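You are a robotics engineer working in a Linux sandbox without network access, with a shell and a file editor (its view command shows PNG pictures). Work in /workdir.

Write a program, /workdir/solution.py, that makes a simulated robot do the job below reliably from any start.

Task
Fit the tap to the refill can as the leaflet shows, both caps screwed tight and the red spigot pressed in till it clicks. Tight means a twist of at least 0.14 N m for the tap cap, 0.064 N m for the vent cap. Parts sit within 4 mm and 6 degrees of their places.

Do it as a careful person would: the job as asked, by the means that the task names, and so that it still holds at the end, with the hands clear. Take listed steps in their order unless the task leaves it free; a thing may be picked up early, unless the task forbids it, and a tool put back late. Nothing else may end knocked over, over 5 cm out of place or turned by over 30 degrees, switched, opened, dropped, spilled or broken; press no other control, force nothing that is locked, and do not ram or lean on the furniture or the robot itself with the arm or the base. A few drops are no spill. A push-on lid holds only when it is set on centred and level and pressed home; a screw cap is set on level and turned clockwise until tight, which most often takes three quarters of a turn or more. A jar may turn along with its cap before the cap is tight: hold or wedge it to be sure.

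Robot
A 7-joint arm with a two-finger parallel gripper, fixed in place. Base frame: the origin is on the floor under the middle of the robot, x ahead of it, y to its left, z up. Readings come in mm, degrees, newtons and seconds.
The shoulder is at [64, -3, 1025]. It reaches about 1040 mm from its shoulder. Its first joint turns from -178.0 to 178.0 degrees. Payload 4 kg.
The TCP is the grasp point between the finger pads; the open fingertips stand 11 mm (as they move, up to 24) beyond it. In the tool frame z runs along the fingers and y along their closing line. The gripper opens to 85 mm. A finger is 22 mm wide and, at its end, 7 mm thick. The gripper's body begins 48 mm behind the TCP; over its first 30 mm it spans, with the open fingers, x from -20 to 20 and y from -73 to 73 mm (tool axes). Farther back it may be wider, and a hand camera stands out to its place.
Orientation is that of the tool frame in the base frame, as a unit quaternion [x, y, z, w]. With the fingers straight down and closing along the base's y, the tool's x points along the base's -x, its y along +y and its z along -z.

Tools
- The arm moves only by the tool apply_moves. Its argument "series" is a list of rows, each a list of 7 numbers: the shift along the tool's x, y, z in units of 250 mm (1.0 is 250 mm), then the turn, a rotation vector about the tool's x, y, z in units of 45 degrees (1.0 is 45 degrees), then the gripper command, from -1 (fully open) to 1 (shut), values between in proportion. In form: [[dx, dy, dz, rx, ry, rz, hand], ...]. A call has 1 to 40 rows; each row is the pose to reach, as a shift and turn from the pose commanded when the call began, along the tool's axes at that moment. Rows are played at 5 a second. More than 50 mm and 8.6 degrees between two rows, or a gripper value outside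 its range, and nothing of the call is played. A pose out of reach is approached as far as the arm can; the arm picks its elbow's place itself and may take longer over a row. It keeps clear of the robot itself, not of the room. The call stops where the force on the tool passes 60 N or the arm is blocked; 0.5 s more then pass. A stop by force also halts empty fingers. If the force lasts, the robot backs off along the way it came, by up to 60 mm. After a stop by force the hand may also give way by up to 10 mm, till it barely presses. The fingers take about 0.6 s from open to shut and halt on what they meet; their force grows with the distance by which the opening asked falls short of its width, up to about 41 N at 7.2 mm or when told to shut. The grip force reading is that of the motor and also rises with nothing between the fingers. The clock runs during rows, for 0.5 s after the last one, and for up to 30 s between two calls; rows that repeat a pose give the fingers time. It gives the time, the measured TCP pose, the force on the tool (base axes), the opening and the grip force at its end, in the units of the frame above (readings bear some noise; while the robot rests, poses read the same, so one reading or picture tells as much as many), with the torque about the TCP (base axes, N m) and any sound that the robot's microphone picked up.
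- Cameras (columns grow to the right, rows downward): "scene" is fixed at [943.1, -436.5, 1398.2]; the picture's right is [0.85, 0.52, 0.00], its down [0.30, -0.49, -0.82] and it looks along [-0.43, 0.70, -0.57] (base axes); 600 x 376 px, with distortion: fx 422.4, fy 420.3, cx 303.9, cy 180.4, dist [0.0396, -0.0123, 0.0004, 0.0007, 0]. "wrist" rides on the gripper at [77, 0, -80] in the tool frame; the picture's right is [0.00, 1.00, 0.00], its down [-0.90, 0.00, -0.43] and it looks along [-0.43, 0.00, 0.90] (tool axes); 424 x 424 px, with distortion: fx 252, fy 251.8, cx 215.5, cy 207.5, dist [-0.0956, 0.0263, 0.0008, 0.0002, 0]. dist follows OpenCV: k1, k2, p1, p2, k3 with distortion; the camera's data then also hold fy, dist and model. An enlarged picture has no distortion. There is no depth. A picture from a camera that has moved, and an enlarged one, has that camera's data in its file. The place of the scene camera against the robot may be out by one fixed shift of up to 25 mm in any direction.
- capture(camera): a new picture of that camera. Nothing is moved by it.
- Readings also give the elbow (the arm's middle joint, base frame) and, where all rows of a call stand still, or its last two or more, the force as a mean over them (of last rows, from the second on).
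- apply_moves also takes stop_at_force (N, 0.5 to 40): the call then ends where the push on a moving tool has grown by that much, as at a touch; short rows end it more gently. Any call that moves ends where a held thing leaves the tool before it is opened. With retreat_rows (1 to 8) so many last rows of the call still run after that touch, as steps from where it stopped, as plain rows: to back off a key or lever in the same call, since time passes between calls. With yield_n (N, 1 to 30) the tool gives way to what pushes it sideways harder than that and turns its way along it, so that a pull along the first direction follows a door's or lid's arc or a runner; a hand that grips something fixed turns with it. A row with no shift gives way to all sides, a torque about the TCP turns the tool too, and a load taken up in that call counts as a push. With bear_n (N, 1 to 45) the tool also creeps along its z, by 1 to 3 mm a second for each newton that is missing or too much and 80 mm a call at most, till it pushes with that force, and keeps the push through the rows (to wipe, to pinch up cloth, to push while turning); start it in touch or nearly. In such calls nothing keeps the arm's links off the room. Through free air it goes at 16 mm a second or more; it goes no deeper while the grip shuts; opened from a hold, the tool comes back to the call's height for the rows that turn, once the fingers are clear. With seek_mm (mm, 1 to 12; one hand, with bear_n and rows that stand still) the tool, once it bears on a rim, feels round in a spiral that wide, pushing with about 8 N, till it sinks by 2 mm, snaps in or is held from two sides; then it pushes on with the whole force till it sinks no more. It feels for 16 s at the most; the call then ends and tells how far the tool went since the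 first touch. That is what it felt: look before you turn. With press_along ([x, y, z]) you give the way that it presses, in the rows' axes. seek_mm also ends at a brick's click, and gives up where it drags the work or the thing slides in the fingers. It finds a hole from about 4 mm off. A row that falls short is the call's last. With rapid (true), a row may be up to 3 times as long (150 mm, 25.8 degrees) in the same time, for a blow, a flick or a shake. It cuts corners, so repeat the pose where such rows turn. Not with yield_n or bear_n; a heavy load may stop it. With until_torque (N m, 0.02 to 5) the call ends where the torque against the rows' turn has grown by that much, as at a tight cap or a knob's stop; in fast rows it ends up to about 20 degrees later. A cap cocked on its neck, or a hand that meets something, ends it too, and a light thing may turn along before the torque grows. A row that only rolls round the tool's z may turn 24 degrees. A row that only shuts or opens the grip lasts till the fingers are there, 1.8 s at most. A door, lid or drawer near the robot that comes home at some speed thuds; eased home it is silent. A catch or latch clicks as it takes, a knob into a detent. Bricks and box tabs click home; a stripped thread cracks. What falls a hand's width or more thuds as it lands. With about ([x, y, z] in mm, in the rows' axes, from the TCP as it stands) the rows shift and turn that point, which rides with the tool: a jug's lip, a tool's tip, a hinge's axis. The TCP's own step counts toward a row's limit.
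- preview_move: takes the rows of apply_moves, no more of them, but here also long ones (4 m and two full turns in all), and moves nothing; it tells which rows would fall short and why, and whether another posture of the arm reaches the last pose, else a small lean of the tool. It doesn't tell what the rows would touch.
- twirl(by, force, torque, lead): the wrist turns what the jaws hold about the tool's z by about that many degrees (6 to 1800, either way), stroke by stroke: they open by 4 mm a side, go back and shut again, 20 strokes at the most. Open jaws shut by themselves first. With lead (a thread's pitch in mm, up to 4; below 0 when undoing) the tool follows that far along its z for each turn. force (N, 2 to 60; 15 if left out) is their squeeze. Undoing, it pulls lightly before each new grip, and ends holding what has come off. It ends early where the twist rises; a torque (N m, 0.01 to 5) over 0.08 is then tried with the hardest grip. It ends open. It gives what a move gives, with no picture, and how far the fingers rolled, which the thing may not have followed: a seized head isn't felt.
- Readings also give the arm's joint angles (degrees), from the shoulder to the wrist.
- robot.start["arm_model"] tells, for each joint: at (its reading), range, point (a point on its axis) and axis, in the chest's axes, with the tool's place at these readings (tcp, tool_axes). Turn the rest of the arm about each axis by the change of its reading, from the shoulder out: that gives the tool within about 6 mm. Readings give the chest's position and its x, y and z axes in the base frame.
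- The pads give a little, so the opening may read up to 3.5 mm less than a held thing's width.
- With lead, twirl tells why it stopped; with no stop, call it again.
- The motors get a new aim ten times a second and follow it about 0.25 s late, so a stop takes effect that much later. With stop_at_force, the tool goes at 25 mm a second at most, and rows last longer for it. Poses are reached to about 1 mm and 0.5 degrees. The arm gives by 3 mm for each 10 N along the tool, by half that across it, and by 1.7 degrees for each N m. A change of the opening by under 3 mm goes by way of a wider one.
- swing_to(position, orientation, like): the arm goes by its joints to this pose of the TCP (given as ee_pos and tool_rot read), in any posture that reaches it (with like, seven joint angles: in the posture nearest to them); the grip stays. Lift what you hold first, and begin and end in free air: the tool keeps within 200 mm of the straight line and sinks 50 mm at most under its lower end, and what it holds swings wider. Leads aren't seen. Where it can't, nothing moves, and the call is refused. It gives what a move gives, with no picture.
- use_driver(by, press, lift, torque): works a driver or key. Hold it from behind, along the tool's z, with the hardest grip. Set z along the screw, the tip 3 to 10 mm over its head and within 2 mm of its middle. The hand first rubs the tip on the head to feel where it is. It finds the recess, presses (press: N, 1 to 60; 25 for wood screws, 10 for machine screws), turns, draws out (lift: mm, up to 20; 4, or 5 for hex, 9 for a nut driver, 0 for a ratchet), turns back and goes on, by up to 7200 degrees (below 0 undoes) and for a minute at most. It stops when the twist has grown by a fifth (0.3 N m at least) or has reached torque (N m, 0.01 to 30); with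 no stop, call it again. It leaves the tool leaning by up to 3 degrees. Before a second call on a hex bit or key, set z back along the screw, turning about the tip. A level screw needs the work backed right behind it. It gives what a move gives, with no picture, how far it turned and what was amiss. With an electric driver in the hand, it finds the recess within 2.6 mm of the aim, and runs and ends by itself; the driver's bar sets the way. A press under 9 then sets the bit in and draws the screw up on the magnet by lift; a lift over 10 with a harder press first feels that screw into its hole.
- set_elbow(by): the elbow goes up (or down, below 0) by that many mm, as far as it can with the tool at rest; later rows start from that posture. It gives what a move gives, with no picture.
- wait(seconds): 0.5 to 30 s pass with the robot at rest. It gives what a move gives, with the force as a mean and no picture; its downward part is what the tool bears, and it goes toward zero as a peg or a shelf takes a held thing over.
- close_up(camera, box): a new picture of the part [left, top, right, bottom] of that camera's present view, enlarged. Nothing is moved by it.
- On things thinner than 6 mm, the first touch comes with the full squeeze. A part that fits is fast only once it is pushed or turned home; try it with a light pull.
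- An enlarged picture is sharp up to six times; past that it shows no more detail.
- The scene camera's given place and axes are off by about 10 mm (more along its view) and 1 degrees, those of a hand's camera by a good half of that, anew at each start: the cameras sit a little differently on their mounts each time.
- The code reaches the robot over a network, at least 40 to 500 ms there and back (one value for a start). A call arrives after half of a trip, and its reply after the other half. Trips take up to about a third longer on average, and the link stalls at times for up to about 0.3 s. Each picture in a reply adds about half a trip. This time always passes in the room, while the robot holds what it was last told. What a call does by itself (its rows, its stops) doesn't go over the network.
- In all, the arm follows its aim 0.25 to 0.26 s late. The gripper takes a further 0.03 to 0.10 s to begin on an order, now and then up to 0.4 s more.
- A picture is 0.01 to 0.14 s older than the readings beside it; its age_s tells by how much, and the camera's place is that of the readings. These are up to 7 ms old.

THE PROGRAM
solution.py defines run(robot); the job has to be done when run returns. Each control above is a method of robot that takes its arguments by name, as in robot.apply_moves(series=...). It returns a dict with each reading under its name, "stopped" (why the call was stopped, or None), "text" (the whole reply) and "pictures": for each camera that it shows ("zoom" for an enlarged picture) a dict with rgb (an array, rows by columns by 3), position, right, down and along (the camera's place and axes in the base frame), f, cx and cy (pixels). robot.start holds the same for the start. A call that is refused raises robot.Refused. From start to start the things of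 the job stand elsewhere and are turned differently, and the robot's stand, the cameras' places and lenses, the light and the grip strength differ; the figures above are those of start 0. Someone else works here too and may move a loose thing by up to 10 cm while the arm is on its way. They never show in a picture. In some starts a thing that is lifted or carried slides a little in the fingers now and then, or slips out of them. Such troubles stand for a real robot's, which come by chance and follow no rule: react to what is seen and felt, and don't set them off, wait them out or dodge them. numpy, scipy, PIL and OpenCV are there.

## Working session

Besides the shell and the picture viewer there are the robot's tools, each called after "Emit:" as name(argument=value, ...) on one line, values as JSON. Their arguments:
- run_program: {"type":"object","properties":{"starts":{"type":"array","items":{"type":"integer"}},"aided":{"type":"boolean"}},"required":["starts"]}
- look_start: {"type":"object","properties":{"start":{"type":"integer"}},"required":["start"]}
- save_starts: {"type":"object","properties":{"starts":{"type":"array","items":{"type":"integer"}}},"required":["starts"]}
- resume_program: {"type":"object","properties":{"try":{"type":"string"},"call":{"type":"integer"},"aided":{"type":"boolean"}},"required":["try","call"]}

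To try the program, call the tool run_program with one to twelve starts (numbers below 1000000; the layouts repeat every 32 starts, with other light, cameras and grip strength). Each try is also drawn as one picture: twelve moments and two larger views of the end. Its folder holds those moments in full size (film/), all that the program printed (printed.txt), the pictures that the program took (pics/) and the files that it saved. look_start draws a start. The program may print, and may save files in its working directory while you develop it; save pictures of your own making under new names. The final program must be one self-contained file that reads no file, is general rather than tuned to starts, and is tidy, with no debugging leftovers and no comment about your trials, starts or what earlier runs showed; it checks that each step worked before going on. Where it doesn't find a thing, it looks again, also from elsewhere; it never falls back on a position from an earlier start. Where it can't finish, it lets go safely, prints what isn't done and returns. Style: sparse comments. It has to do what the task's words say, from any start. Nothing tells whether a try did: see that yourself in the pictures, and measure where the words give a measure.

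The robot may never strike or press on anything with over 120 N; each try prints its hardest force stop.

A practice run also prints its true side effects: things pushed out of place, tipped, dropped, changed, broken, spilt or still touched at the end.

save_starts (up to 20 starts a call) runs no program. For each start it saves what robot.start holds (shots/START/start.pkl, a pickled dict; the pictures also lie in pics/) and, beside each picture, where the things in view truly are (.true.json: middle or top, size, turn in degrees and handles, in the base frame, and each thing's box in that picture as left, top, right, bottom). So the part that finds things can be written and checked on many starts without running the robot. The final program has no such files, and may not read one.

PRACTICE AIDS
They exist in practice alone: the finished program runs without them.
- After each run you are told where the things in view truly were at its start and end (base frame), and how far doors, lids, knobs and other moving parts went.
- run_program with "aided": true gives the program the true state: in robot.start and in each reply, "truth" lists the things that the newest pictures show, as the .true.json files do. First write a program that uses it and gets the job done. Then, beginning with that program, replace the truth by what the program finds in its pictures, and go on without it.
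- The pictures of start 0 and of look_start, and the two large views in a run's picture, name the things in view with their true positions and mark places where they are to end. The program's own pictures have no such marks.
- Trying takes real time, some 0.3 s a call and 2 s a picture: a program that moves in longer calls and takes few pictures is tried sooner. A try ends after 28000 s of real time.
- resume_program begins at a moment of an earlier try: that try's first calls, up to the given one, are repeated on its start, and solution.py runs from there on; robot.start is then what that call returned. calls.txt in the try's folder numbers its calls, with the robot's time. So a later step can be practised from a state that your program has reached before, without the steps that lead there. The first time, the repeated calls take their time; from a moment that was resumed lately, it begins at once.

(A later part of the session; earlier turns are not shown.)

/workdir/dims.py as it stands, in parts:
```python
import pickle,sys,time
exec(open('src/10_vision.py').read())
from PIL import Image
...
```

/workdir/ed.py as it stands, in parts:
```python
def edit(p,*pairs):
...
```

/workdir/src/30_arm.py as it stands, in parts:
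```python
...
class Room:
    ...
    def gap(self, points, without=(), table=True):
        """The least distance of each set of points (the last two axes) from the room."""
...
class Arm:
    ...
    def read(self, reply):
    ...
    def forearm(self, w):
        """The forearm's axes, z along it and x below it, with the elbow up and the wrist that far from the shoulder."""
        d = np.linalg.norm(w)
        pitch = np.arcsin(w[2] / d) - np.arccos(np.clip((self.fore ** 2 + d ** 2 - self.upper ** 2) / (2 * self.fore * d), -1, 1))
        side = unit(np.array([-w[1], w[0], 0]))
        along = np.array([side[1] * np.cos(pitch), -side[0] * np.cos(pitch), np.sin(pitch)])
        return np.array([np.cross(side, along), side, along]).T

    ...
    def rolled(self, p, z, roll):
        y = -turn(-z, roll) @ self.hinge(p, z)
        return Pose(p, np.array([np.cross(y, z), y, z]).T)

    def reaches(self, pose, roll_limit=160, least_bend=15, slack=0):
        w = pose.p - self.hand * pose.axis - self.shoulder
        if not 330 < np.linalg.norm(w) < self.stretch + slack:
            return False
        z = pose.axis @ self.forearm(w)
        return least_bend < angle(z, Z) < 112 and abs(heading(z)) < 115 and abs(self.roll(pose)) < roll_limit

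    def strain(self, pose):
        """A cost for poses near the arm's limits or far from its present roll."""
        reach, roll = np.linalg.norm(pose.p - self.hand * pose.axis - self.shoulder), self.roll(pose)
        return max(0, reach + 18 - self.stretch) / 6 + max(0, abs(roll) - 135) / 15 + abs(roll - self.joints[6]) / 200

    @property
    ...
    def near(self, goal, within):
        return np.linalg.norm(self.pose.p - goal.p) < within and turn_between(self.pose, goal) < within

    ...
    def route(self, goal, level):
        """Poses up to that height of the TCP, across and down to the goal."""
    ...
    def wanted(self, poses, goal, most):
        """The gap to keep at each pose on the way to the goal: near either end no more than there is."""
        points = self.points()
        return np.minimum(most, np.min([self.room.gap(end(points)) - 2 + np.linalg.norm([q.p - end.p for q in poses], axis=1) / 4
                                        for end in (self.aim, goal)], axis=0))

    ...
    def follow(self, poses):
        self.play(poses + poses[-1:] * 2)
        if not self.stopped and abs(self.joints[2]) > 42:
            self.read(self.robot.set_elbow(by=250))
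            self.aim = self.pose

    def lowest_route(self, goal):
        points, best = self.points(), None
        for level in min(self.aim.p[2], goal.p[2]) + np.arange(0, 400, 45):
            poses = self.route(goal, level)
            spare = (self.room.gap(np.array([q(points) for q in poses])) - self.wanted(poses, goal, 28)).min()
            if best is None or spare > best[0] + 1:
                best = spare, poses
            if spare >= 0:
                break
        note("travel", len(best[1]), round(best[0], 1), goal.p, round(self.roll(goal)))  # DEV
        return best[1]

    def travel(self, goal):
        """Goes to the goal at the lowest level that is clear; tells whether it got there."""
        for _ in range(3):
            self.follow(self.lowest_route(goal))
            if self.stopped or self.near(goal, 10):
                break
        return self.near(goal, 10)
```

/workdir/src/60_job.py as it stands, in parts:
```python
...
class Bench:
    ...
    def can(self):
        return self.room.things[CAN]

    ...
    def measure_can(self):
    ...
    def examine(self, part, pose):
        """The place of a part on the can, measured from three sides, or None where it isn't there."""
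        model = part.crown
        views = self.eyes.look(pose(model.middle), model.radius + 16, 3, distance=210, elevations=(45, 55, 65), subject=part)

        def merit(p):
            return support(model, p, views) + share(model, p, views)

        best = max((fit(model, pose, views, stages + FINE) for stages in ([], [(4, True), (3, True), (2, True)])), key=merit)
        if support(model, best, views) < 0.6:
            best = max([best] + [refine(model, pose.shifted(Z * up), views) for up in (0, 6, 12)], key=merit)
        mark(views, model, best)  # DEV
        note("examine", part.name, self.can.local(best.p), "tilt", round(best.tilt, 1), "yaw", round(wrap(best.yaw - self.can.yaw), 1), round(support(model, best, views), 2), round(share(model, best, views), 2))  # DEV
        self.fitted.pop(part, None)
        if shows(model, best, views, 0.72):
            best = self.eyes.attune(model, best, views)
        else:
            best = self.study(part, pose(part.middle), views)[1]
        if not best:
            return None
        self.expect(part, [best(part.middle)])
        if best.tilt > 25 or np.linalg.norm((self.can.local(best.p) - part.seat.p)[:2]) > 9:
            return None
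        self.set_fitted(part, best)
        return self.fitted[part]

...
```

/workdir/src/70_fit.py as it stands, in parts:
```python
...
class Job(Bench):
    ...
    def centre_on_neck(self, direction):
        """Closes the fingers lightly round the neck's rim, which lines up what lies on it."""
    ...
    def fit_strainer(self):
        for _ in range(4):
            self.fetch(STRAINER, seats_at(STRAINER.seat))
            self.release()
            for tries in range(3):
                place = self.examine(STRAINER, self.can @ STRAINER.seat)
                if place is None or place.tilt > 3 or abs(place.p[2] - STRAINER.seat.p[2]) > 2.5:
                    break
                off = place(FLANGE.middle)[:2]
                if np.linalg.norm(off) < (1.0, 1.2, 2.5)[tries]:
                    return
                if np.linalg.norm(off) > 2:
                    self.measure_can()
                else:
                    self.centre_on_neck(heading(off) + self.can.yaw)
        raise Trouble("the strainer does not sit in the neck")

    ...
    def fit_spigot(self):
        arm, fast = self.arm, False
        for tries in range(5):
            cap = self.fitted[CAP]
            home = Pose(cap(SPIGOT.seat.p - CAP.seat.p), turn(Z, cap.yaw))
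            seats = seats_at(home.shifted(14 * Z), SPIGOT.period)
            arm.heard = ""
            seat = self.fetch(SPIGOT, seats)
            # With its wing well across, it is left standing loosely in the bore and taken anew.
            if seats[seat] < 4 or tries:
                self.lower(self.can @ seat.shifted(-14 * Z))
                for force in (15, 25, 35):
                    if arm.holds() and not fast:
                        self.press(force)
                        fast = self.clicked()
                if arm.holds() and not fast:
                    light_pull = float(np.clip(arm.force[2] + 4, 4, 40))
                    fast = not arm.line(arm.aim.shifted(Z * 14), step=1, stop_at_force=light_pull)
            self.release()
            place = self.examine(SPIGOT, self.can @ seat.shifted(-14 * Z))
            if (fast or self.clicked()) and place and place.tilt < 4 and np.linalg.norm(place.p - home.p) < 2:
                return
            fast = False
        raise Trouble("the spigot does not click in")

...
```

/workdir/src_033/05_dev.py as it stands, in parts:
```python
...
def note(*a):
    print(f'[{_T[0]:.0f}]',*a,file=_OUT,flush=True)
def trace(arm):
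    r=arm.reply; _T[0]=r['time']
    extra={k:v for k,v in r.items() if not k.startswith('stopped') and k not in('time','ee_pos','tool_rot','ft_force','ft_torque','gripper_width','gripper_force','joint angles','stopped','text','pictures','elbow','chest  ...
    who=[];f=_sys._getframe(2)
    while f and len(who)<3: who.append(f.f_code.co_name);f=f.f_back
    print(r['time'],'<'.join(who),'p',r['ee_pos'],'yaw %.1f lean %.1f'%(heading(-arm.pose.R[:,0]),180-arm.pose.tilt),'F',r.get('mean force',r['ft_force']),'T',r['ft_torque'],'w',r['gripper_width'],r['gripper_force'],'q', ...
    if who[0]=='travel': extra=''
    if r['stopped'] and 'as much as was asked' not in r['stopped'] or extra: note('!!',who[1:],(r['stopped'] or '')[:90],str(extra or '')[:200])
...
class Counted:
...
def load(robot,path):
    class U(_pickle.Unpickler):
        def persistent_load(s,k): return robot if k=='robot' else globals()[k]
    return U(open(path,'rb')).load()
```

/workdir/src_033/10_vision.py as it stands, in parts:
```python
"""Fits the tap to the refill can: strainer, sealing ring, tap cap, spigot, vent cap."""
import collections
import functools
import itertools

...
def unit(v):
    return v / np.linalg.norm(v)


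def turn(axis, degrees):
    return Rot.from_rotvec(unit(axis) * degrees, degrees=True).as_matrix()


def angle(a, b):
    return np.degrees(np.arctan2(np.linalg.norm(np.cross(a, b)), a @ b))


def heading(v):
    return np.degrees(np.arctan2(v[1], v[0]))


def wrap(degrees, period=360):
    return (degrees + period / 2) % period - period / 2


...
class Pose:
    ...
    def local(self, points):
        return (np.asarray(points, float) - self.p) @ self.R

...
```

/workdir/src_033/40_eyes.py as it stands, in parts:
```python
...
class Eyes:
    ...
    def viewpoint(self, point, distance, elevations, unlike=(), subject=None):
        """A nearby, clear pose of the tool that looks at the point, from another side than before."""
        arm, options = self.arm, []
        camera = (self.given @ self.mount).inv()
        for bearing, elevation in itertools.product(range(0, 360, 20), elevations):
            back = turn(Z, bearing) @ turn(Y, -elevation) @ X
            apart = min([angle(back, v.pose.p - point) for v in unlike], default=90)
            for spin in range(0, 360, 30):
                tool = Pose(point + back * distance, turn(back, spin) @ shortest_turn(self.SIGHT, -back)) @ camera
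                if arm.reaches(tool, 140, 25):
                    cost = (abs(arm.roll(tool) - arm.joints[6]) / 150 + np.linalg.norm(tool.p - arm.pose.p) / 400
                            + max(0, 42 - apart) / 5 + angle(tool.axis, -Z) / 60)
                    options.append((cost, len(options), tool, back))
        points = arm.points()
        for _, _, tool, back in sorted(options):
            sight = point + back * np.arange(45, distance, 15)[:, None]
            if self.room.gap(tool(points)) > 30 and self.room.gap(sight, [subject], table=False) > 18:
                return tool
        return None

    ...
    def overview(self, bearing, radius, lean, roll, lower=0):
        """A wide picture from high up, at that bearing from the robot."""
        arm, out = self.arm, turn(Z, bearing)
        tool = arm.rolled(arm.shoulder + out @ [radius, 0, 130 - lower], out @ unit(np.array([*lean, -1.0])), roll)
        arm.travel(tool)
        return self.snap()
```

```bash
cd /workdir; python3 sm.py 34 | cut -c1-1700; grep -h -E "make room|slid " runs/034_*/notes.txt
```

```text
034_start102 [829] Stopped: the tap cap could not be brought to the can. Not done: the tap cap screwed tight; the spigot pressed in; the vent cap screwed tight. 
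   [73]pick strainer 21/21 | [122]ex stra 0.1,-0.2,131.2 t0 | [164]lowered [ 0.23 -0.42 -0.71] 0.3 [-0.2 -0.4 2.9] True | [178]ex seal 0.2,-0.7,168.5 t1 | [204]rec tap tilt 13.3 sup 0.97 ov 0.97 | [204]pick tap 7/18 | [234]hover [-0.12 -0.79 0. ] 0.04 0.0 | [249]rec tap tilt 85.7 sup 0.19 ov 0.0 | [310]pick tap 14/14 | [329]travel 11 -13.2 [502.7 383.61 807.79] -118 | [335] INJECTED DROP tap cap [ 87.43 -94.14 40.71] | [339]travel 25 -3.6 [ 511.37 370.96 1099.15] 27 | [345] [follow, travel] {out of reach, approached as far as the arm can: row 24 (row 24: joint 6, 7 at its end (1  | [347] [follow, travel] {out of reach, approached as far as the arm can: row 2 (row 2: joint 6, 7 at its end (1 is | [349] [follow, travel] {out of reach, approached as far as the arm can: row 2 (row 2: joint 6, 7 at its end (1 is | [352] [follow, travel] {out of reach, approached as far as the arm can: row 2 (row 2: joint 6, 7 at its end (1 is | [354] [follow, travel] {out of reach, approached as far as the arm can: row 2 (row 2: joint 6, 7 at its end (1 is | [356] [follow, travel] {out of reach, approached as far as the arm can: row 2 (row 2: joint 6, 7 at its end (1 is | [359] [follow, travel] {out of reach, approached as far as the arm can: row 2 (row 2: joint 6, 7 at its end (1 is | [361] [follow, travel] {out of reach, approached as far as the arm can: row 2 (row 2: joint 6, 7 at its end (1 is | [363] [follow, travel] {out of reach, approached as far as the arm can: row 2 (row 2: joint 6, 7 at its end (1 is | [366] [follow, travel] {out of reach, approached as far as the arm can: row 2 (row 2: joint 6, 7 at its end (1 is | [368] [follow, travel] {out of reach, approached as far as the arm 
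034_start103 [968] The tap is fitted. 
   [72]pick strainer 14/14 | [85]travel 33 -14.8 [436.56 554.18 827.27] -91 | [94] INJECTED DROP strainer [ 65.83 -87.62 32.01] | [126]pick strainer 28/28 | [170]ex stra 1.2,0.8,130.9 t0 | [179]centred 47.1 | [192]ex stra 0.8,0.7,130.6 t1 | [200]centred 47.4 | [213]ex stra 1.4,0.7,131.1 t0 | [227]pick sealing 14/13 | [256]lowered [ 0.51 0.97 -1.5 ] 0.4 [0.7 0. 1.9] True | [269]ex seal 0.3,0.7,168.6 t1 | [294]pick tap 14/14 | [309]put down [56 | [342]pick tap 14/14 | [358]travel 16 -3.5 [576.02 419.63 823.37] 98 | [364] INJECTED DROP tap cap [97.42 97.2 57.85] | [393]pick tap 28/28 | TURNED 757 T[0.13, 0.09, -0.08, -0.13, 0.27, 0.35, 0.51] regrips 9 | [689]ex tap 0.1,0.4,152.0 t0 y-22 | [703]pick spigot 21/21 | [739]lowered [-0.05 0.21 -4.61] 0.2 [ 0.2 -0.8 -0.3] True | [742] [lower, fit_spigot] row 10: {heard: snap} | [761]ex spig 0.5,0.0,179.3 t0 y158 | [923]target [-0.12 -0.59 0. ] -2.04 0.9 0.94 | TURNED 455 T[0.27, 0.18, 0.03, 0.25, 0.44, 0.32, 0.3, 0.23, 0.19] regrips 5 | [968]ex vent 94.8,0.6,147.7 t1 
034_start105 [1175] The tap is fitted. 
   [88]travel 22 -7.0 [404.98 597.85 852.35] -11 | [96] INJECTED DROP strainer [18.58 92.34 57.24] | [134]rec strainer tilt 179.9 sup 0.98 ov 0.89 | [134]pick strainer 135/45 | [152]hover [-4.2 2.5 0. ] 0.25 0.37 | [170]rec strainer tilt 31.6 sup 0.57 ov 0.91 | [207]rec strainer tilt 179.8 sup 0.98 ov 0.97 | [287]rec strainer tilt 180.0 sup 0.99 ov 0.96 | [287]pick strainer 135/45 | [311]put down [58 | [311]NOWAY | [311]travel 37 -9.3 [583.35 266.79 804.61] 136 | [350]rec strainer tilt 81.0 sup 0.91 ov 0.93 | [350]pick strainer 45/36 | [397]in hand [ 0.29 0.07 -0.29] [-7.57 0.03 -7.59] 0.91 0.78 0.91 46.6 | [432]ex stra -0.0,-0.9,131.3 t0 | [462]in hand [-0.63 -0.51 -0.64] [ 8.25 -0.49 11.29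] 0.75 0.79 0.97 46.2 | [483]lowered [-0.41 -0.68 5.25] 0.6 [-0.9 0.4 1.3] False | [497]ex seal -0.7,-0.4,169.0 t1 | [564]in hand [-0.08 -0.05 -0.25] [ 0.15 0.36 -5.78] 0.99 0.78 0.78 56.2 | TURNED 748 T[0.53, 0.64] regrips 3 | [738]ex tap -0.2,-0.0,151.9 t0 y2 | [799]lowered [ 0.59 -0.52 -5.12] 1.7 [-1.4 0.4 0.3] True | [802] [lower, fit_spigot] row 9: {heard: snap} | [819]ex spig 0.5,0.1,179.2 t1 y-179 | [876] INJECTED DROP vent cap [ 70.81 79.84 105.35] | [877] [grip, carry] {heard: thud} | [991]pick vent 7/7 | [991]travel 23 -16.5 [447.86 539.82 796.54] -6 | TURNED 449 T[0.2, 0.25, 0.25, 0.15, 0.07, 0.19, 0.29, 0.3, 0.18] regrips 4 | [1162]can [441.47 421.58 739.45] -48.97 sup [0.61, 0.76, 0.88] | [1175]ex vent 94.7,0.5,148.2 t0 
034_start110 [839] The tap is fitted. 
   [75]travel 21 -6.5 [386.5 551.69 843.83] 40 | [81] INJECTED DROP strainer [66.36 92.14 48.77] | [178]pick strainer 28/28 | [178]travel 23 -7.1 [367.14 571.74 818.46] 60 | [205]lowered [0.05 0.16 6.38] 0.2 [0.7 1.3 0.5] False | [217]ex stra 0.1,0.1,131.5 t0 | [242]travel 19 -22.3 [521.47 524.81 824.09] 21 | [252] INJECTED DROP sealing ring [104.01 90.69 66.21] | [351]travel 14 -10.3 [523.18 525.4 779.36] 93 | [388]ex seal 0.3,-1.3,170.5 t4 | [395]centred 46.9 | [413]ex seal -1.1,-1.3,169.4 t1 | [437]pick tap 7/7 | TURNED 750 T[0.33, 0.74] regrips 2 | [598]ex tap 0.1,0.1,153.0 t0 y-5 | [640]lowered [ 0.22 0.02 -4.96] 1.0 [-0.6 2.7 0.9] True | [643] [lower, fit_spigot] row 11: {heard: snap} | [660]ex spig 0.4,0.4,180.0 t1 y176 | TURNED 457 T[0.2, 0.13, 0.43, 0.37, 0.28, 0.15, 0.08, 0.16, 0.34] regrips 4 | [839]ex vent 95.0,0.0,148.3 t0 
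034_start96 [1298] The tap is fitted. 
   [87]travel 23 -10.0 [458.04 485.14 836.78] 54 | [96] INJECTED DROP strainer [104.92 -89.96 38.52] | [124]rec strainer tilt 154.3 sup 0.34 ov 0.62 | [148]rec strainer tilt 77.0 sup 0.89 ov 0.74 | [148]pick strainer 36/41 | [202]lowered [-0.29 0.47 6.33] 0.6 [ 1. -1.1 0. ] False | [219]ex stra 0.2,-0.5,131.3 t0 | [260]target [-0.16 -3.44 0. ] -1.32 0.62 0.68 | [278]ex seal 0.3,-1.1,169.0 t0 | [306]rec tap tilt 16.0 sup 0.94 ov 0.95 | [306]pick tap 14/5 | [365]lowered [ 0.87 0.58 -0.36] 0.0 [ 0. -0.3 2.7] True | TURNED 760 T[0.14, 0.14, 0.27, 0.26, 0.28, 0.19, 0.27, 0.24, 0.09, 0.51, 0.55] regrips 5 | [566]ex tap -0.1,-0.1,152.4 t0 y-15 | [595]travel 20 -10.4 [487.21 488.49 841.63] 39 | [604] INJECTED DROP spigot [ 81.86 -83.52 49.77] | [636]pick spigot 63/63 | [636]travel 18 -14.9 [448.73 516.01 797.31] -127 | [653]in hand [ 7.31 -0.97 8.44] [-2.91 -0.69 -1.16] 1.0 1.0 0.85 8.1 | [674]target [0.34 0.06 0. ] 0.0 0.0 0.9 | [710]target [ 0.41 -0.36 0. ] 0.0 0.0 0.86 | [712]in hand [ 1.27 -0.27 1.3 ] [ 1.39 -6.69 1.21] 1.0 0.96 0.85 8.1 | [712]target [ 0.32 -0.52 0. ] 0.0 0.0 0.88 | [716]target [ 0.28 -0.42 0. ] 0.0 0.0 0.86 | [720]lowered [ 1.88 0.45 12.05] 0.9 [-2. 0.8 -0.3] False | [727] [press, deliver] row 6: it sank and bears again, or is held from two sides{the tool went since the first to | [727]seek [ 4.31 -0.93 184.02] [ | [729]lowered [ 2.23 -0.42 5.21] 7.9 [-4.3 0.3 0.8] False | [750]ex spig -2.0,0.1,179.3 t0 y-14 | [920] [line, pick] {heard: pop} | [936]lowered [1.01 0.94 5.12] 0.6 [2.4 0.2 0.7] False | [940] [press, deliver] row 6: it sank and bears again, or is held from two sides{the tool went since the first to | [940]seek [ -1.78 -0.6 178.64] [ | [942]lower
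034_start98 [973] The tap is fitted. 
   [80]hover [-0.48 0.04 0. ] 0.02 0.01 | [90]rec strainer tilt 0.1 sup 0.0 ov 0.0 | [170]ex stra -0.1,0.1,131.3 t0 | [213]lowered [-0.04 -0.39 -0.78] 0.7 [-1. -0.6 3.6] True | [228]ex seal -0.1,-0.4,169.4 t1 | [270]travel 38 -13.7 [399.05 466.86 822.47] 158 | [285] INJECTED DROP tap cap [95.71 93.61 58.32] | [380]pick tap 54/54 | [397]NOWAY | [397]travel 42 -21.5 [561.05 418.32 947.49] 111 | TURNED 749 T[0.23, 0.4, 0.51] regrips 3 | [564]ex tap 0.1,-0.3,152.8 t0 y-5 | [578]pick spigot 14/14 | [593]travel 40 -14.9 [478.04 382.92 817.82] 157 | [607] INJECTED DROP spigot [ 6.71 85.3 24.97] | [701]pick spigot 28/28 | [701]travel 18 -6.7 [480.08 362.74 816.87] -78 | [715]gripped 35.3 42.2  | [749]lowered [ 0.13 0.02 -4.41] 1.3 [-0.6 -0.6 0.4] True | [753] [lower, fit_spigot] row 12: {heard: snap} | [771]ex spig -0.1,-0.2,179.7 t0 y176 | [798]pick vent 21/21 | [934]target [-3.84 -4.65 0. ] -3.95 0.87 0.69 | [935]target [-3. -9.33 0. ] -5.2 0.8 0.69 | TURNED 448 T[0.4, 0.28, 0.26, 0.52, 0.36, 0.49] regrips 4 | [964]ex vent 95.0,-0.2,147.7 t0 
[228] make room (array([-22.69, -27.3 ,   0.  ]), 15, 0)
[250]   slid [ 0.2   0.84 -0.27] [-1.6  0.1 -2.6] 18.1 [340.01 536.2  739.55] -46.7
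[920] make room (array([ 107.43, -118.57,    0.  ]), 0, 0)
[958]   slid [-3.19  5.18  1.32] [-3.7  4.4  1.9] 17.8 [439.58 421.32 742.5 ] -47.5
[123] make room (array([ 76.18, -43.39,   0.  ]), 15, 0)
[149]   slid [-2.68  1.57 -0.4 ] [-3.6  0.3  1. ] 17.9 [400.18 456.56 739.78] -12.5
[299] make room (array([-90.7 , -62.15,   0.  ]), 45, 0)
[326]   slid [ 0.48 -0.57 -1.15] [ 0.4 -1.7  0.3] 18.1 [378.42 491.66 738.17] -56.8
[334] make room (array([ 25.98, -30.41,   0.  ]), 0, 0)
[354]   slid [-4.06  4.08 -0.24] [-3.3  3.9 -1.4] 17.9 [553.32 429.82 738.84] 131.0
[648] make room (array([-75.43, -30.84,   0.  ]), 30, 0)
[674]   slid [ 3.75 -1.15 -0.44] [3.5 0.2 0. ] 18.1 [533.91 460.66 740.8 ] 155.8
```

```bash
cd /workdir && awk '$1>325 && $1<352' runs/034_start102/trace.txt | sed 's/F \[.*w [0-9. ]* q/q/' | cut -c1-330; awk '$1>352' runs/034_start102/trace.txt | grep -v "at its end" | sed 's/F \[.*w [0-9. ]* q/q/' | cut -c1-200 | head -20; grep -v -E "travel|attune|candidate" runs/034_start102/notes.txt | awk -F'[][]' '$2>340' | cut -c1-150 | head -40
```

```text
326.2 play<line<pick p [591.2, 391.9, 765.9] yaw 145.6 lean 14.1 q [19, 74, -43, 41, -151, -78, 102]  
327.7 play<grip<pick p [591.3, 391.8, 766.0] yaw 145.6 lean 14.0 q [19, 74, -43, 41, -151, -78, 102]  
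329.1 play<line<pick p [590.9, 391.5, 784.7] yaw 145.6 lean 13.8 q [19, 73, -44, 40, -151, -79, 102]  
335.0 play<follow<travel p [501.4, 384.0, 807.5] yaw 85.4 lean 13.9 q [15, 52, -37, 86, -152, -42, 28]  
336.4 play<grip<carry p [501.5, 384.1, 807.5] yaw 85.4 lean 13.9 q [15, 52, -37, 86, -152, -42, 28]  
337.5 play<line<carry p [501.9, 383.2, 868.7] yaw 85.5 lean 14.0 q [13, 47, -41, 83, -154, -49, 29]  
338.9 play<carry<hover p [502.1, 383.2, 868.5] yaw 85.5 lean 14.0 q [13, 47, -41, 83, -154, -49, 29]  
345.3 play<follow<travel p [507.2, 368.9, 1090.3] yaw -119.5 lean 1.1 q [21, 58, -95, 38, -108, -118, 175]  {'out of reach, approached as far as the arm can': 'row 24 (row 24: joint 6, 7 at its end (1 is at the shoulder); short by 10.0 mm and 6.0 degrees)'}
346.3 follow<travel<look p [507.0, 369.1, 1090.3] yaw -119.5 lean 1.1 q [21, 58, -95, 38, -109, -118, 175]  {'out of reach, approached as far as the arm can': 'row 1'}
347.3 play<follow<travel p [507.0, 369.1, 1090.4] yaw -119.1 lean 1.1 q [21, 58, -95, 38, -108, -118, 176]  {'out of reach, approached as far as the arm can': 'row 2 (row 2: joint 6, 7 at its end (1 is at the shoulder); short by 10.0 mm and 6.0 degrees)'}
348.3 follow<travel<look p [507.0, 369.1, 1090.3] yaw -119.1 lean 1.1 q [21, 58, -95, 38, -108, -118, 176]  {'out of reach, approached as far as the arm can': 'row 1'}
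349.4 play<follow<travel p [507.0, 369.1, 1090.3] yaw -119.1 lean 1.1 q [21, 58, -95, 38, -108, -118, 176]  {'out of reach, approached as far as the arm can': 'row 2 (row 2: joint 6, 7 at its end (1 is at the shoulder); short by 10.0 mm and 6.0 degrees)'}
350.3 follow<travel<look p [507.0, 369.1, 1090.3] yaw -119.1 lean 1.1 q [21, 58, -95, 38, -108, -118, 176]  {'out of reach, approached as far as the arm can': 'row 1'}
353.1 follow<travel<look p [502.7, 367.5, 1089.4] yaw -117.5 lean 0.8 q [20, 59, -98, 41, -107, -117, 175]  {'out of reach, approached as far as the arm can': 'row 1'}
355.1 follow<travel<look p [499.1, 366.5, 1088.6] yaw -115.7 lean 0.5 q [19, 59, -98, 43, -108, -117, 176]  {'out of reach, approached as far as the arm can': 'row 1'}
357.3 follow<travel<look p [496.3, 365.5, 1087.9] yaw -114.5 lean 0.5 q [19, 59, -99, 44, -107, -117, 175]  {'out of reach, approached as far as the arm can': 'row 1'}
360.1 follow<travel<look p [488.4, 357.2, 1083.4] yaw -110.8 lean 1.7 q [16, 61, -105, 50, -106, -117, 175]  {'out of reach, approached as far as the arm can': 'row 1'}
362.2 follow<travel<look p [481.3, 350.5, 1080.9] yaw -107.8 lean 2.8 q [14, 62, -108, 54, -106, -117, 175]  {'out of reach, approached as far as the arm can': 'row 1'}
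364.2 follow<travel<look p [477.1, 347.1, 1079.4] yaw -106.1 lean 3.5 q [12, 63, -111, 57, -105, -118, 175]  {'out of reach, approached as far as the arm can': 'row 1'}
367.4 follow<travel<look p [477.1, 346.9, 1078.0] yaw -105.6 lean 3.5 q [12, 63, -111, 57, -105, -117, 175]  {'out of reach, approached as far as the arm can': 'row 1'}
369.5 follow<travel<look p [477.1, 347.1, 1077.1] yaw -105.1 lean 3.6 q [12, 63, -111, 57, -105, -117, 176]  {'out of reach, approached as far as the arm can': 'row 1'}
371.6 follow<travel<look p [476.1, 347.2, 1075.2] yaw -105.1 lean 4.0 q [12, 63, -111, 58, -105, -117, 175]  {'out of reach, approached as far as the arm can': 'row 1'}
374.6 follow<travel<look p [474.9, 345.0, 1070.2] yaw -104.1 lean 4.3 q [12, 65, -113, 59, -105, -117, 175]  {'out of reach, approached as far as the arm can': 'row 1'}
376.6 follow<travel<look p [473.4, 343.4, 1065.4] yaw -103.7 lean 4.4 q [11, 65, -113, 60, -105, -117, 175]  {'out of reach, approached as far as the arm can': 'row 1'}
378.7 follow<travel<look p [472.1, 341.5, 1062.4] yaw -103.2 lean 5.1 q [10, 66, -114, 62, -105, -117, 175]  {'out of reach, approached as far as the arm can': 'row 1'}
381.6 follow<travel<look p [471.1, 340.7, 1058.4] yaw -102.6 lean 5.4 q [10, 67, -115, 62, -104, -117, 175]  {'out of reach, approached as far as the arm can': 'row 1'}
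383.6 follow<travel<look p [470.2, 339.5, 1053.8] yaw -102.2 lean 5.7 q [10, 68, -115, 63, -105, -117, 175]  {'out of reach, approached as far as the arm can': 'row 1'}
385.7 follow<travel<look p [469.3, 337.8, 1050.9] yaw -101.4 lean 6.2 q [10, 68, -117, 64, -104, -118, 176]  {'out of reach, approached as far as the arm can': 'row 1'}
396.4 play<follow<travel p [520.7, 350.0, 812.9] yaw 98.2 lean 36.0 q [-17, 82, -84, 90, -116, -52, 32]  
399.4 follow<travel<pick p [520.5, 350.1, 813.1] yaw 98.2 lean 36.0 q [-7, 59, -48, 91, -172, -32, 72]  {'out of reach, approached as far as the arm can': 'row 1'}
400.3 play<line<settle p [520.3, 348.9, 814.0] yaw 98.2 lean 36.0 q [-7, 59, -48, 91, -172, -33, 72]  
401.2 play<line<settle p [520.6, 350.2, 815.1] yaw 98.2 lean 36.0 q [-8, 60, -50, 91, -169, -33, 70]  
402.0 play<line<settle p [519.8, 349.1, 814.3] yaw 98.2 lean 36.0 q [-8, 60, -51, 91, -167, -33, 68]  
[386]   recognise tap cap [514.02 392.7  764.72] tilt 0.1 yaw 38 sup 0.95 ov 0.91 sh 0.91
[386]   holds 5 8.0
[386] pick tap cap lean 36 w 57 tool lean 36 roll -57
[403]   hover [ 0.02 -1.24  0.  ] 0.99 0.93
[408]   gripped 56.4 31.2 [-0.05 -0.04 -0.09]
[409]   in hand [ 0.16 -1.26  0.58] [0.08 0.08 0.08] 0.93 0.94 0.89 56.4
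[409] carry 10 [(20, 40), (23, 50), (29, 55), (31, 59), (20, 52), (19, 46), (18, 39), (18, 38), (19, 46), (20, 55)]
[417] !! ['carry', 'carry']  {'out of reach, approached as far as the arm can': 'row 1'}
[421]   in hand [ 0.18  0.1  -0.19] [-0.31  0.04  0.19] 0.99 0.99 0.88 56.4
[421]   target [-0.1  -0.37  0.  ] 0.38 0.71 0.79
[427]   lowered [ 0.04  0.25 -0.68] 0.3 [-0.3  0.6  0.4] False
[430]   rolled 10 of 10 [  0.05   0.34 162.36] yaw 17 T -0.0 [-1.8 -1.2  7.1] 56.4 J [-36.3  -4.6] 
[468] can [429.98 493.52 739.33] -9.18 sup [0.88, 0.92, 0.93]
[490] examine tap cap [  0.16  -0.48 162.47] tilt 0.4 yaw 17.1 1.0 0.85
[517] can [429.93 493.45 739.78] -9.07 sup [0.93, 0.92, 0.93]
[539] examine tap cap [  0.17  -0.32 162.34] tilt 0.4 yaw 17.0 1.0 0.86
[539]   holds 150 1.0
[539] pick tap cap lean 0 w 57 tool lean 0 roll 90
[567]   recognise tap cap [430.03 493.   927.07] tilt 0.4 yaw 8 sup 1.0 ov 0.86 sh 0.86
[567]   holds 150 1.1
[567] pick tap cap lean 0 w 57 tool lean 0 roll 90
[598]   recognise tap cap [430.06 492.83 927.01] tilt 0.4 yaw 8 sup 1.0 ov 0.86 sh 0.86
[598]   holds 150 1.2
[598] pick tap cap lean 0 w 57 tool lean 0 roll 90
[628]   recognise tap cap [429.99 492.87 927.13] tilt 0.3 yaw 8 sup 1.0 ov 0.87 sh 0.87
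[628]   holds 150 1.1
[628] pick tap cap lean 0 w 57 tool lean 0 roll 90
[659]   recognise tap cap [429.92 492.96 927.08] tilt 0.3 yaw 8 sup 1.0 ov 0.87 sh 0.87
[659]   holds 150 1.1
[659] pick tap cap lean 0 w 57 tool lean 0 roll 90
[689]   recognise tap cap [429.73 492.9  927.23] tilt 0.3 yaw 8 sup 0.99 ov 0.88 sh 0.88
[689]   holds 150 1.2
[689] pick tap cap lean 0 w 57 tool lean 0 roll 90
[721]   recognise tap cap [429.72 492.9  927.28] tilt 0.2 yaw 8 sup 1.0 ov 0.89 sh 0.89
[721]   holds 150 1.2
[721] pick tap cap lean 0 w 57 tool lean 0 roll 90
[751]   recognise tap cap [429.67 492.77 927.28] tilt 0.3 yaw 8 sup 0.99 ov 0.9 sh 0.9
[751]   holds 152 1.3
[751] pick tap cap lean 0 w 57 tool lean 0 roll 90
[781]   recognise tap cap [429.62 492.81 927.27] tilt 0.2 yaw 8 sup 0.99 ov 0.9 sh 0.9
```

```bash
cd /workdir && grep -v -E "travel|attune|candidate" runs/034_start96/notes.txt | awk -F'[][]' '$2>630 && $2<1060' | cut -c1-210
```

```text
[636]   recognise spigot [485.95 492.04 760.82] tilt 1.0 yaw 86 sup 0.96 ov 0.91 sh 0.92
[636]   holds 1 33.5
[636] pick spigot lean 63 w 32 tool lean 63 roll -129
[647]   hover [ 0.48 -0.39  0.  ] 0.82 0.91
[651]   gripped 8.1 30.1 [0.01 0.09 0.2 ]
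[653]   in hand [ 7.31 -0.97  8.44] [-2.91 -0.69 -1.16] 1.0 1.0 0.85 8.1
[653] carry 13 [(19, 18), (23, 20), (21, 18), (22, 24), (24, 32), (29, 41), (38, 46), (19, 19), (19, 18), (17, 17), (18, 18)]
[671] !! ['carry', 'carry']  {'out of reach, approached as far as the arm can': 'row 1'}
[674]   in hand [-0.21 -0.09 -0.15] [-0.16  0.08  0.22] 0.82 0.84 0.87 8.1
[674]   target [0.34 0.06 0.  ] 0.0 0.0 0.9
[691] can [565.14 401.01 740.13] 178.33 sup [0.95, 0.93, 0.97]
[691] carry 13 [(36, 31), (59, 53), (59, 52), (49, 44), (45, 39), (46, 46), (44, 46), (43, 49), (42, 51), (41, 38), (39, 31), (41, 32), (45, 37)]
[710]   in hand [ 0.69 -0.06  0.71] [1.14 0.19 0.52] 0.85 0.87 0.84 8.1
[710]   target [ 0.41 -0.36  0.  ] 0.0 0.0 0.86
[712]   in hand [ 1.27 -0.27  1.3 ] [ 1.39 -6.69  1.21] 1.0 0.96 0.85 8.1
[712]   target [ 0.32 -0.52  0.  ] 0.0 0.0 0.88
[716]   in hand [ 0.24  0.11 -0.02] [ 0.06 -0.54 -0.11] 1.0 0.95 0.86 8.1
[716]   target [ 0.28 -0.42  0.  ] 0.0 0.0 0.86
[720]   lowered [ 1.88  0.45 12.05] 0.9 [-2.   0.8 -0.3] False
[727] !! ['press', 'deliver'] stopped in row 6: it sank and bears again, or is held from two sides; the commanded pose i {'the tool went since the first touch': [-7.1, 1.9, -25.0], 'heard': 'snap'}
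[727]   press 4 {'seek_mm': 4} [  4.31  -0.93 184.02] [-2.24  0.5   2.55] snap time: 726.7
[729]   lowered [ 2.23 -0.42  5.21] 7.9 [-4.3  0.3  0.8] False
[731]   press 15 {} [  1.61  -0.9  184.26] [-8.89 -0.92 12.74] snap 
[750] examine spigot [ -2.     0.11 179.29] tilt 0.2 yaw -13.5 1.0 0.95
[750]   holds 127 0.6
[750] pick spigot lean 0 w 7 tool lean 0 roll -53
[757]   hover [0.57 0.18 0.  ] 0.99 0.9
[761]   gripped 7.7 29.9 [0.05 0.12 0.05]
[776]   recognise spigot [567.26 401.17 940.37] tilt 0.2 yaw 164 sup 0.82 ov 0.85 sh 0.84
[776]   holds 123 0.8
[776] pick spigot lean 0 w 7 tool lean 0 roll -54
[789]   hover [ 0.86 -0.45  0.  ] 0.87 0.84
[792]   gripped 8.3 30.0 [-0.98 -1.76  0.42]
[807]   recognise spigot [567.58 401.47 939.98] tilt 0.4 yaw 165 sup 0.82 ov 0.84 sh 0.84
[807]   holds 125 0.9
[807] pick spigot lean 0 w 7 tool lean 0 roll -54
[818]   hover [ 0.   -0.33  0.  ] 0.83 0.85
[822]   gripped 8.0 30.0 [-0.52 -1.96  0.21]
[837]   recognise spigot [567.7  401.75 940.04] tilt 0.4 yaw -15 sup 0.82 ov 0.85 sh 0.85
[837]   holds 125 1.0
[837] pick spigot lean 0 w 7 tool lean 0 roll -53
[849]   hover [-0.07  0.06  0.  ] 0.85 0.85
[853]   gripped 8.3 30.0 [-0.5  -1.02  0.26]
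[868]   recognise spigot [567.46 402.06 940.25] tilt 0.2 yaw -15 sup 0.82 ov 0.84 sh 0.84
[868]   holds 127 0.9
[868] pick spigot lean 0 w 7 tool lean 0 roll -53
[882]   hover [ 0.34 -0.12  0.  ] 0.86 0.85
[885]   gripped 8.0 29.1 [-0.44 -0.64 -0.07]
[901]   recognise spigot [567.57 402.15 940.31] tilt 0.2 yaw 165 sup 0.8 ov 0.85 sh 0.84
[901]   holds 126 0.9
[901] pick spigot lean 0 w 7 tool lean 0 roll -54
[914]   hover [ 0.41 -0.08  0.  ] 0.84 0.85
[917]   gripped 7.9 29.7 [ 1.3   1.53 -0.03]
[920] !! ['line', 'pick']  {'heard': 'pop'}
[920]   in hand [0.5  0.63 0.24] [0.3  1.09 1.03] 1.0 0.98 0.7 7.9
[920] carry 5 [(33, 1), (34, 6), (33, 3), (33, 4), (34, 6)]
[932]   in hand [-0.02  0.03  0.12] [-0.22  0.18  0.18] 1.0 1.0 0.79 7.9
[932]   target [1.71 0.68 0.  ] 0.0 0.97 0.88
[936]   lowered [1.01 0.94 5.12] 0.6 [2.4 0.2 0.7] False
[940] !! ['press', 'deliver'] stopped in row 6: it sank and bears again, or is held from two sides; the commanded pose i {'the tool went since the first touch': [1.9, 0.5, -19.1], 'heard': 'snap'}
[940]   press 4 {'seek_mm': 4} [ -1.78  -0.6  178.64] [1.67 0.48 1.48] popsnap time: 940.2
[942]   lowered [ 1.59  0.97 -0.16] 1.1 [4.2 3.  2.6] True
[944]   press 15 {} [ -1.85  -0.87 178.63] [ 2.84  0.69 12.53] popsnap 
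[961] examine spigot [ -2.45  -0.46 179.01] tilt 0.6 yaw 165.6 0.99 0.95
[961]   holds 123 1.4
[961] pick spigot lean 0 w 7 tool lean 1 roll -55
[970]   hover [ 0.41 -0.31  0.  ] 0.97 0.9
[974]   gripped 7.7 30.2 [-0.59 -0.08  2.42]
[988]   recognise spigot [567.79 401.94 940.31] tilt 0.3 yaw -15 sup 0.86 ov 0.85 sh 0.84
[988]   holds 125 0.9
[988] pick spigot lean 0 w 7 tool lean 0 roll -53
[1002]   hover [ 0.31 -0.34  0.  ] 0.83 0.84
[1006]   gripped 8.0 30.4 [ 0.65  0.98 -0.04]
[1008] !! ['line', 'pick']  {'heard': 'pop'}
[1008]   in hand [0.24 0.5  0.13] [0.32 0.7  0.74] 1.0 1.0 0.69 8.0
[1008] carry 5 [(33, 1), (33, 3), (33, 2), (33, 2), (33, 3)]
[1020]   in hand [1.65 0.   0.86] [-0.11  0.68  0.53] 0.89 0.91 0.78 8.0
[1020]   target [1.78 0.51 0.  ] 0.0 0.98 0.88
[1022]   in hand [ 0.1  -0.04 -0.05] [-0.18  0.15  0.31] 0.89 0.91 0.78 8.0
[1022]   target [2.8  0.32 0.  ] 0.0 0.99 0.88
[1028]   lowered [ 0.4  -0.62 -4.85] 0.2 [ 0.9  0.  -0.1] True
[1031] !! ['lower', 'fit_spigot'] stopped in row 8: the force on the tool changed by as much as was asked; the commanded pos {'heard': 'snap'}
[1031]   lowered [-0.18 -0.82  3.15] 0.4 [2.2 2.2 0.3] False
[1033]   press 15 {} [ -0.65  -0.98 181.96] [ 0.67 -0.36 12.4 ] popsnap 
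[1048] examine spigot [ -2.54  -0.74 179.23] tilt 0.5 yaw -13.9 0.98 0.94
[1048]   holds 124 0.7
[1048] pick spigot lean 0 w 7 tool lean 0 roll 126
[1057]   hover [-0.4  -0.13  0.  ] 0.98 0.93
```

```bash
cd /workdir && awk '$1>240 && $1<327' runs/034_start102/trace.txt | sed 's/F \[.*w [0-9. ]* q/q/' | cut -c1-150; for d in runs/02[4-9]_* runs/03*_*; do python3 - $d <<'E'
import sys,re
d=sys.argv[1];L=open(d+'/trace.txt').read().splitlines()
Q=[(float(l.split()[0]),eval(re.search(r' q (\[.*?\])',l)[1])) for l in L]
neg=[t for t,q in Q if q[5]<0]
if neg: print(d,len(neg),neg[0],neg[-1],Q[-1][0])
E
done
```

```text
241.9 play<follow<travel p [613.2, 378.1, 919.0] yaw -78.6 lean 31.4 q [46, 42, 2, 78, 33, 43, 38]  
249.4 play<follow<travel p [604.7, 382.9, 916.6] yaw 112.4 lean 29.4 q [43, 38, 18, 87, -35, 32, -76]  
282.5 play<follow<travel p [587.7, 410.0, 1075.3] yaw 137.5 lean 14.4 q [50, 46, 26, 35, -10, 90, -76]  
286.3 play<follow<travel p [503.3, 489.1, 1022.1] yaw -164.6 lean 37.3 q [73, 53, 28, 42, 15, 85, -48]  
289.3 play<follow<travel p [517.8, 384.4, 1042.5] yaw -163.8 lean 29.2 q [66, 26, 25, 82, 10, 52, -36]  
293.2 play<follow<travel p [566.7, 384.2, 929.2] yaw -177.2 lean 5.7 q [40, 56, 14, 39, -14, 91, -28]  
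298.8 play<follow<travel p [542.2, 374.7, 924.9] yaw 83.3 lean 26.1 q [52, 34, 28, 94, -43, 38, -100]  
304.9 play<follow<travel p [466.6, 344.8, 867.3] yaw -126.4 lean 42.7 q [93, 43, 52, 122, 32, -2, -46]  
310.2 follow<travel<look p [466.7, 344.9, 867.6] yaw -126.4 lean 42.7 q [76, 35, 26, 121, -80, -17, 70]  {'out of reach, approached as far as the arm 
319.7 play<follow<travel p [602.0, 381.4, 821.7] yaw 145.6 lean 14.1 q [19, 71, -42, 36, -154, -84, 104]  
321.1 follow<travel<pick p [601.8, 381.6, 821.7] yaw 145.6 lean 14.1 q [22, 69, -28, 36, -167, -83, 109]  {'out of reach, approached as far as the arm
322.0 play<line<settle p [602.9, 382.5, 824.1] yaw 145.6 lean 14.1 q [22, 69, -28, 35, -167, -84, 109]  
322.9 play<line<settle p [602.9, 382.0, 822.9] yaw 145.6 lean 14.0 q [22, 69, -30, 36, -165, -83, 108]  
326.2 play<line<pick p [591.2, 391.9, 765.9] yaw 145.6 lean 14.1 q [19, 74, -43, 41, -151, -78, 102]  
runs/026_start13 2 370.7 376.0 958.6
runs/027_start44 2 577.1 582.1 846.5
runs/028_start32 5 115.5 166.0 166.0
runs/028_start34 8 90.8 538.0 1462.9
runs/028_start43 3 654.4 658.7 1081.1
runs/033_start65 2 928.7 934.2 1227.0
runs/033_start72 2 335.6 340.9 1668.9
runs/034_start102 383 304.9 829.4 829.4
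```

```bash
cd /workdir && for d in 026_start13 027_start44 028_start32 028_start34 028_start43 033_start65 033_start72; do python3 - runs/$d <<'E'
import sys,re
d=sys.argv[1];L=open(d+'/trace.txt').read().splitlines()
Q=[eval(re.search(r' q (\[.*?\])',l)[1]) for l in L]
i=next(k for k,q in enumerate(Q) if q[5]<0);print(d)
for k in range(i-1,i+4):
    if k<len(L): print('  ',re.sub(r' F \[.*? q ',' q ',L[k])[:120])
E
done; python3 - <<'E'
import pickle
s=pickle.load(open('/workdir/shots/0/start.pkl','rb'));print(s['arm_model']['range'])
E
grep -h "swing" runs/016_start13/trace.txt | head -5 | cut -c1-200
```

```text
runs/026_start13
   364.4 play<follow<travel p [646.1, 209.6, 922.2] yaw 97.4 lean 4.4 q [23, 49, 14, 55, -16, 78, -93]  
   370.7 play<follow<travel p [529.1, 168.8, 868.0] yaw -128.5 lean 41.1 q [82, 49, 72, 129, 68, -22, -64]  
   376.0 follow<travel<look p [529.2, 168.9, 867.5] yaw -128.5 lean 41.1 q [61, 32, 34, 129, -46, -12, 55]  {'out of reach,
   381.2 play<follow<travel p [624.8, 231.4, 918.1] yaw -135.2 lean 26.7 q [52, 69, 75, 42, -38, 99, 40]  
   384.0 follow<travel<look p [625.0, 231.4, 918.4] yaw -135.2 lean 26.6 q [39, 59, 18, 41, 9, 93, 20]  {'out of reach, app
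runs/027_start44
   571.5 play<follow<follow p [683.7, 165.9, 838.5] yaw -89.5 lean 44.2 q [-8, 77, -27, 27, -15, 96, 95]  
   577.1 play<follow<follow p [543.8, 201.5, 842.8] yaw -169.6 lean 42.8 q [-36, 62, -69, 123, -61, -25, 87]  
   582.1 follow<follow<travel p [543.6, 201.7, 842.8] yaw -169.7 lean 42.9 q [-18, 42, -33, 123, 42, -14, -28]  {'out of re
   594.4 play<follow<follow p [648.0, 284.9, 803.5] yaw 72.3 lean 14.7 q [15, 74, -29, 28, 17, 91, -136]  
   595.4 play<line<settle p [648.1, 285.1, 803.8] yaw 72.3 lean 14.7 q [15, 74, -29, 28, 17, 91, -136]  
runs/028_start32
   110.0 play<follow<follow p [650.7, 319.4, 921.1] yaw -90.5 lean 7.4 q [27, 54, -12, 46, 16, 77, 53]  
   115.5 play<follow<follow p [571.3, 257.0, 855.0] yaw -169.4 lean 43.7 q [-20, 49, -50, 116, -38, -11, 53]  
   120.4 follow<follow<travel p [571.6, 256.6, 854.9] yaw -169.4 lean 43.6 q [2, 38, -16, 117, 61, -18, -57]  {'out of reac
   124.8 play<follow<follow p [625.7, 260.8, 892.2] yaw -129.6 lean 24.6 q [-18, 68, -81, 80, 61, 62, -6]  
   128.2 follow<follow<travel p [625.8, 261.3, 892.1] yaw -129.6 lean 24.6 q [3, 43, -21, 81, -8, 43, 40]  {'out of reach, 
runs/028_start34
   87.0 play<follow<follow p [647.7, 247.5, 870.6] yaw -148.0 lean 37.5 q [-2, 59, -19, 58, -23, 70, 37]  
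   90.8 play<follow<follow p [581.3, 246.2, 844.5] yaw -130.8 lean 44.9 q [-24, 53, -50, 113, -34, -3, 85]  
   96.0 follow<follow<travel p [581.6, 246.0, 844.2] yaw -130.8 lean 44.9 q [-14, 46, -32, 113, 76, -12, -32]  {'out of rea
   110.0 play<follow<follow p [614.9, 319.2, 1068.4] yaw 169.0 lean 8.1 q [19, 46, -29, 38, 19, 92, -48]  
   113.8 play<follow<follow p [530.6, 454.1, 1034.5] yaw -135.9 lean 30.1 q [53, 56, -19, 28, 46, 102, -14]  
runs/028_start43
   652.5 play<follow<carry p [699.7, 358.8, 809.3] yaw -154.3 lean 22.9 q [17, 70, -12, 36, -12, 70, 10]  
   654.4 play<line<follow p [690.2, 356.9, 819.0] yaw -170.2 lean 47.2 q [0, 59, -36, 91, -23, -4, 34]  
   656.0 play<grip<follow p [691.1, 356.7, 818.5] yaw -170.3 lean 47.1 q [0, 59, -36, 91, -22, -4, 34]  
   656.8 play<line<follow p [693.7, 358.7, 844.3] yaw -170.3 lean 47.1 q [1, 55, -34, 90, -24, 0, 32]  
   658.7 play<follow<carry p [694.1, 358.3, 843.9] yaw -170.2 lean 47.2 q [1, 56, -34, 90, -24, -1, 32]  
runs/033_start65
   923.8 play<follow<travel p [292.7, 651.9, 858.5] yaw -89.8 lean 41.0 q [51, 65, -6, 46, -37, 75, 56]  
   928.7 play<follow<travel p [223.8, 602.0, 844.7] yaw -88.1 lean 44.9 q [26, 63, -64, 108, -66, -23, 115]  
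   934.2 follow<travel<look p [223.9, 602.2, 844.6] yaw -88.1 lean 44.9 q [43, 46, -30, 108, 42, -9, -7]  {'out of reach, a
   945.1 play<follow<travel p [493.7, 719.0, 886.0] yaw -130.8 lean 25.0 q [54, 73, -43, 20, 46, 68, -18]  
   947.2 follow<travel<look p [493.5, 719.0, 886.2] yaw -130.7 lean 25.0 q [56, 71, -20, 21, 22, 65, -14]  {'out of reach, 
runs/033_start72
   330.1 play<follow<travel p [548.6, 389.6, 919.8] yaw -99.9 lean 13.3 q [28, 58, -17, 40, 3, 91, 42]  
   335.6 play<follow<travel p [449.3, 329.5, 870.0] yaw -166.0 lean 41.7 q [-15, 47, -59, 124, -54, -13, 58]  
   340.9 follow<travel<look p [449.1, 329.5, 870.0] yaw -166.0 lean 41.7 q [3, 34, -30, 125, 59, -14, -62]  {'out of reach,
   347.1 play<follow<travel p [536.1, 404.5, 924.0] yaw 150.2 lean 25.2 q [11, 68, -70, 45, 36, 90, -84]  
   349.9 follow<travel<look p [536.0, 404.5, 923.6] yaw 150.2 lean 25.1 q [24, 56, -13, 46, -14, 85, -61]  {'out of reach, 
[[-175.0, 175.0], [-126.0, 126.0], [-175.0, 175.0], [2.0, 145.0], [-175.0, 175.0], [-117.0, 117.0], [-175.0, 175.0]]
```

```bash
cd /workdir && cat > /tmp/e5.py <<'E'
exec(open('/workdir/ed.py').read())
edit('30_arm.py',
(('''    def lowest_route(self, goal):''',''),'''    def lowest_route(self, goal):
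        points, best = self.points(), None
        for level in min(self.aim.p[2], goal.p[2]) + np.arange(0, 400, 45):
            poses = self.route(goal, level)
            lack = np.maximum(self.wanted(poses, goal, 28) - self.room.gap(np.array([q(points) for q in poses])), 0)
            if best is None or lack @ lack < 0.9 * best[0]:
                best = lack @ lack, poses
            if best[0] < 4:
                break
        note("travel", len(best[1]), round(self.room.gap(np.array([q(points) for q in best[1]]), table=False).min(), 1), goal.p, round(self.roll(goal)))  # DEV
        return best[1]

    def untangle(self):
        """Brings a shoulder or wrist that has flipped over back, high up, where both are nearly straight."""
        bearing, roll = heading(self.pose.p - self.shoulder), np.copysign(90, self.roll(self.pose))
        w = turn(Z, bearing) @ [340, 0, 330]
        z = self.forearm(w) @ turn(Y, 18) @ Z
        pose = self.rolled(self.shoulder + w + self.hand * z, z, roll)
        self.follow(self.lowest_route(pose))
        note("!! untangle", self.joints, self.pose.p)  # DEV
        if self.pose.p[2] > pose.p[2] - 50:
            with contextlib.suppress(self.robot.Refused):
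                self.read(self.robot.swing_to(position=pose.p.tolist(), orientation=Rot.from_matrix(pose.R).as_quat().tolist(),
                                              like=[bearing, 6, 0, 100, 0, 18, roll]))
                self.aim = self.pose
        note("!! untangled", self.joints, self.pose.p)  # DEV

    def travel(self, goal):
        """Goes to the goal at the lowest level that is clear; tells whether it got there."""
        for attempt in range(3):
            if attempt == 2 or self.joints[5] < 0 or abs(wrap(self.joints[0] - heading(self.pose.p - self.shoulder))) > 90:
                self.untangle()
            self.follow(self.lowest_route(goal))
            if self.stopped or self.near(goal, 10):
                break
        return self.near(goal, 10)
'''),
('''        reach, roll = np.linalg.norm(pose.p - self.hand * pose.axis - self.shoulder), self.roll(pose)
        return max(0, reach + 18 - self.stretch) / 6 + max(0, abs(roll) - 135) / 15 + abs(roll - self.joints[6]) / 200
''','''        w, roll = pose.p - self.hand * pose.axis - self.shoulder, self.roll(pose)
        return (max(0, np.linalg.norm(w) + 18 - self.stretch) / 6 + max(0, 40 - angle(pose.axis, self.forearm(w)[:, 2])) / 10
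                + max(0, abs(roll) - 135) / 15 + abs(roll - self.joints[6]) / 200)
'''))
edit('10_vision.py',('import collections\n','import collections\nimport contextlib\n'))
edit('40_eyes.py',('arm.reaches(tool, 140, 25)','arm.reaches(tool, 140, 40)'))
edit('60_job.py',
('''        if best.tilt > 25 or np.linalg.norm((self.can.local(best.p) - part.seat.p)[:2]) > 9:
            return None
''','''        if 1.8 < np.linalg.norm((self.can.local(best.p) - part.seat.p)[:2]) < 40:
            self.measure_can()
        if best.tilt > 25 or np.linalg.norm((self.can.local(best.p) - part.seat.p)[:2]) > 9:
            return None
'''))
edit('70_fit.py',
('''                if np.linalg.norm(off) > 2:
                    self.measure_can()
                else:
                    self.centre_on_neck(heading(off) + self.can.yaw)
''','''                self.centre_on_neck(heading(off) + self.can.yaw)
'''),
('''place.tilt < 4 and np.linalg.norm(place.p - home.p) < 2:''','''place.tilt < 4 and np.linalg.norm((place.p - home.p) * [0.5, 0.5, 1]) < 2:'''))
E
python3 /tmp/e5.py; sed -i 's/elif w\[0\]==.travel. and n\[1\]<-3/elif w[0]=="travel" and n[1]<3/' sm.py
cat > e20.py <<'E'


def run(robot):
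    robot = Counted(robot)
    job = Job(robot); arm = job.arm
    note('start', arm.joints)
    job.eyes.overview(30, 500, (0.1, 0), 60)
    note('after overview', arm.joints)
    for roll in (90, -90):
        w = turn(Z, 30) @ [340, 0, 330]
        z = arm.forearm(w) @ turn(Y, 18) @ Z
        pose = arm.rolled(arm.shoulder + w + arm.hand * z, z, roll)
        arm.travel(pose)
        try:
            arm.read(robot.swing_to(position=pose.p.tolist(), orientation=Rot.from_matrix(pose.R).as_quat().tolist(), like=[30, 6, 0, 100, 170*np.sign(roll), -18, -roll])); arm.aim = arm.pose
        except robot.Refused as e: note('refused', e)
        note('flipped', arm.joints, arm.pose.p)
        out = turn(Z, 10)
        arm.follow(arm.lowest_route(arm.rolled(arm.shoulder + out @ [500, 0, 100], out @ unit(np.array([0.1, 0.2, -1.0])), roll * 0.5)))
        note('moved flipped', arm.joints, arm.pose.p)
        job.eyes.overview(40, 500, (0.1, 0), -roll)
        note('after', arm.joints, arm.pose.p)
    print(open('notes.txt').read())
E
./build.sh e20.py
```

```text
(no output)
```

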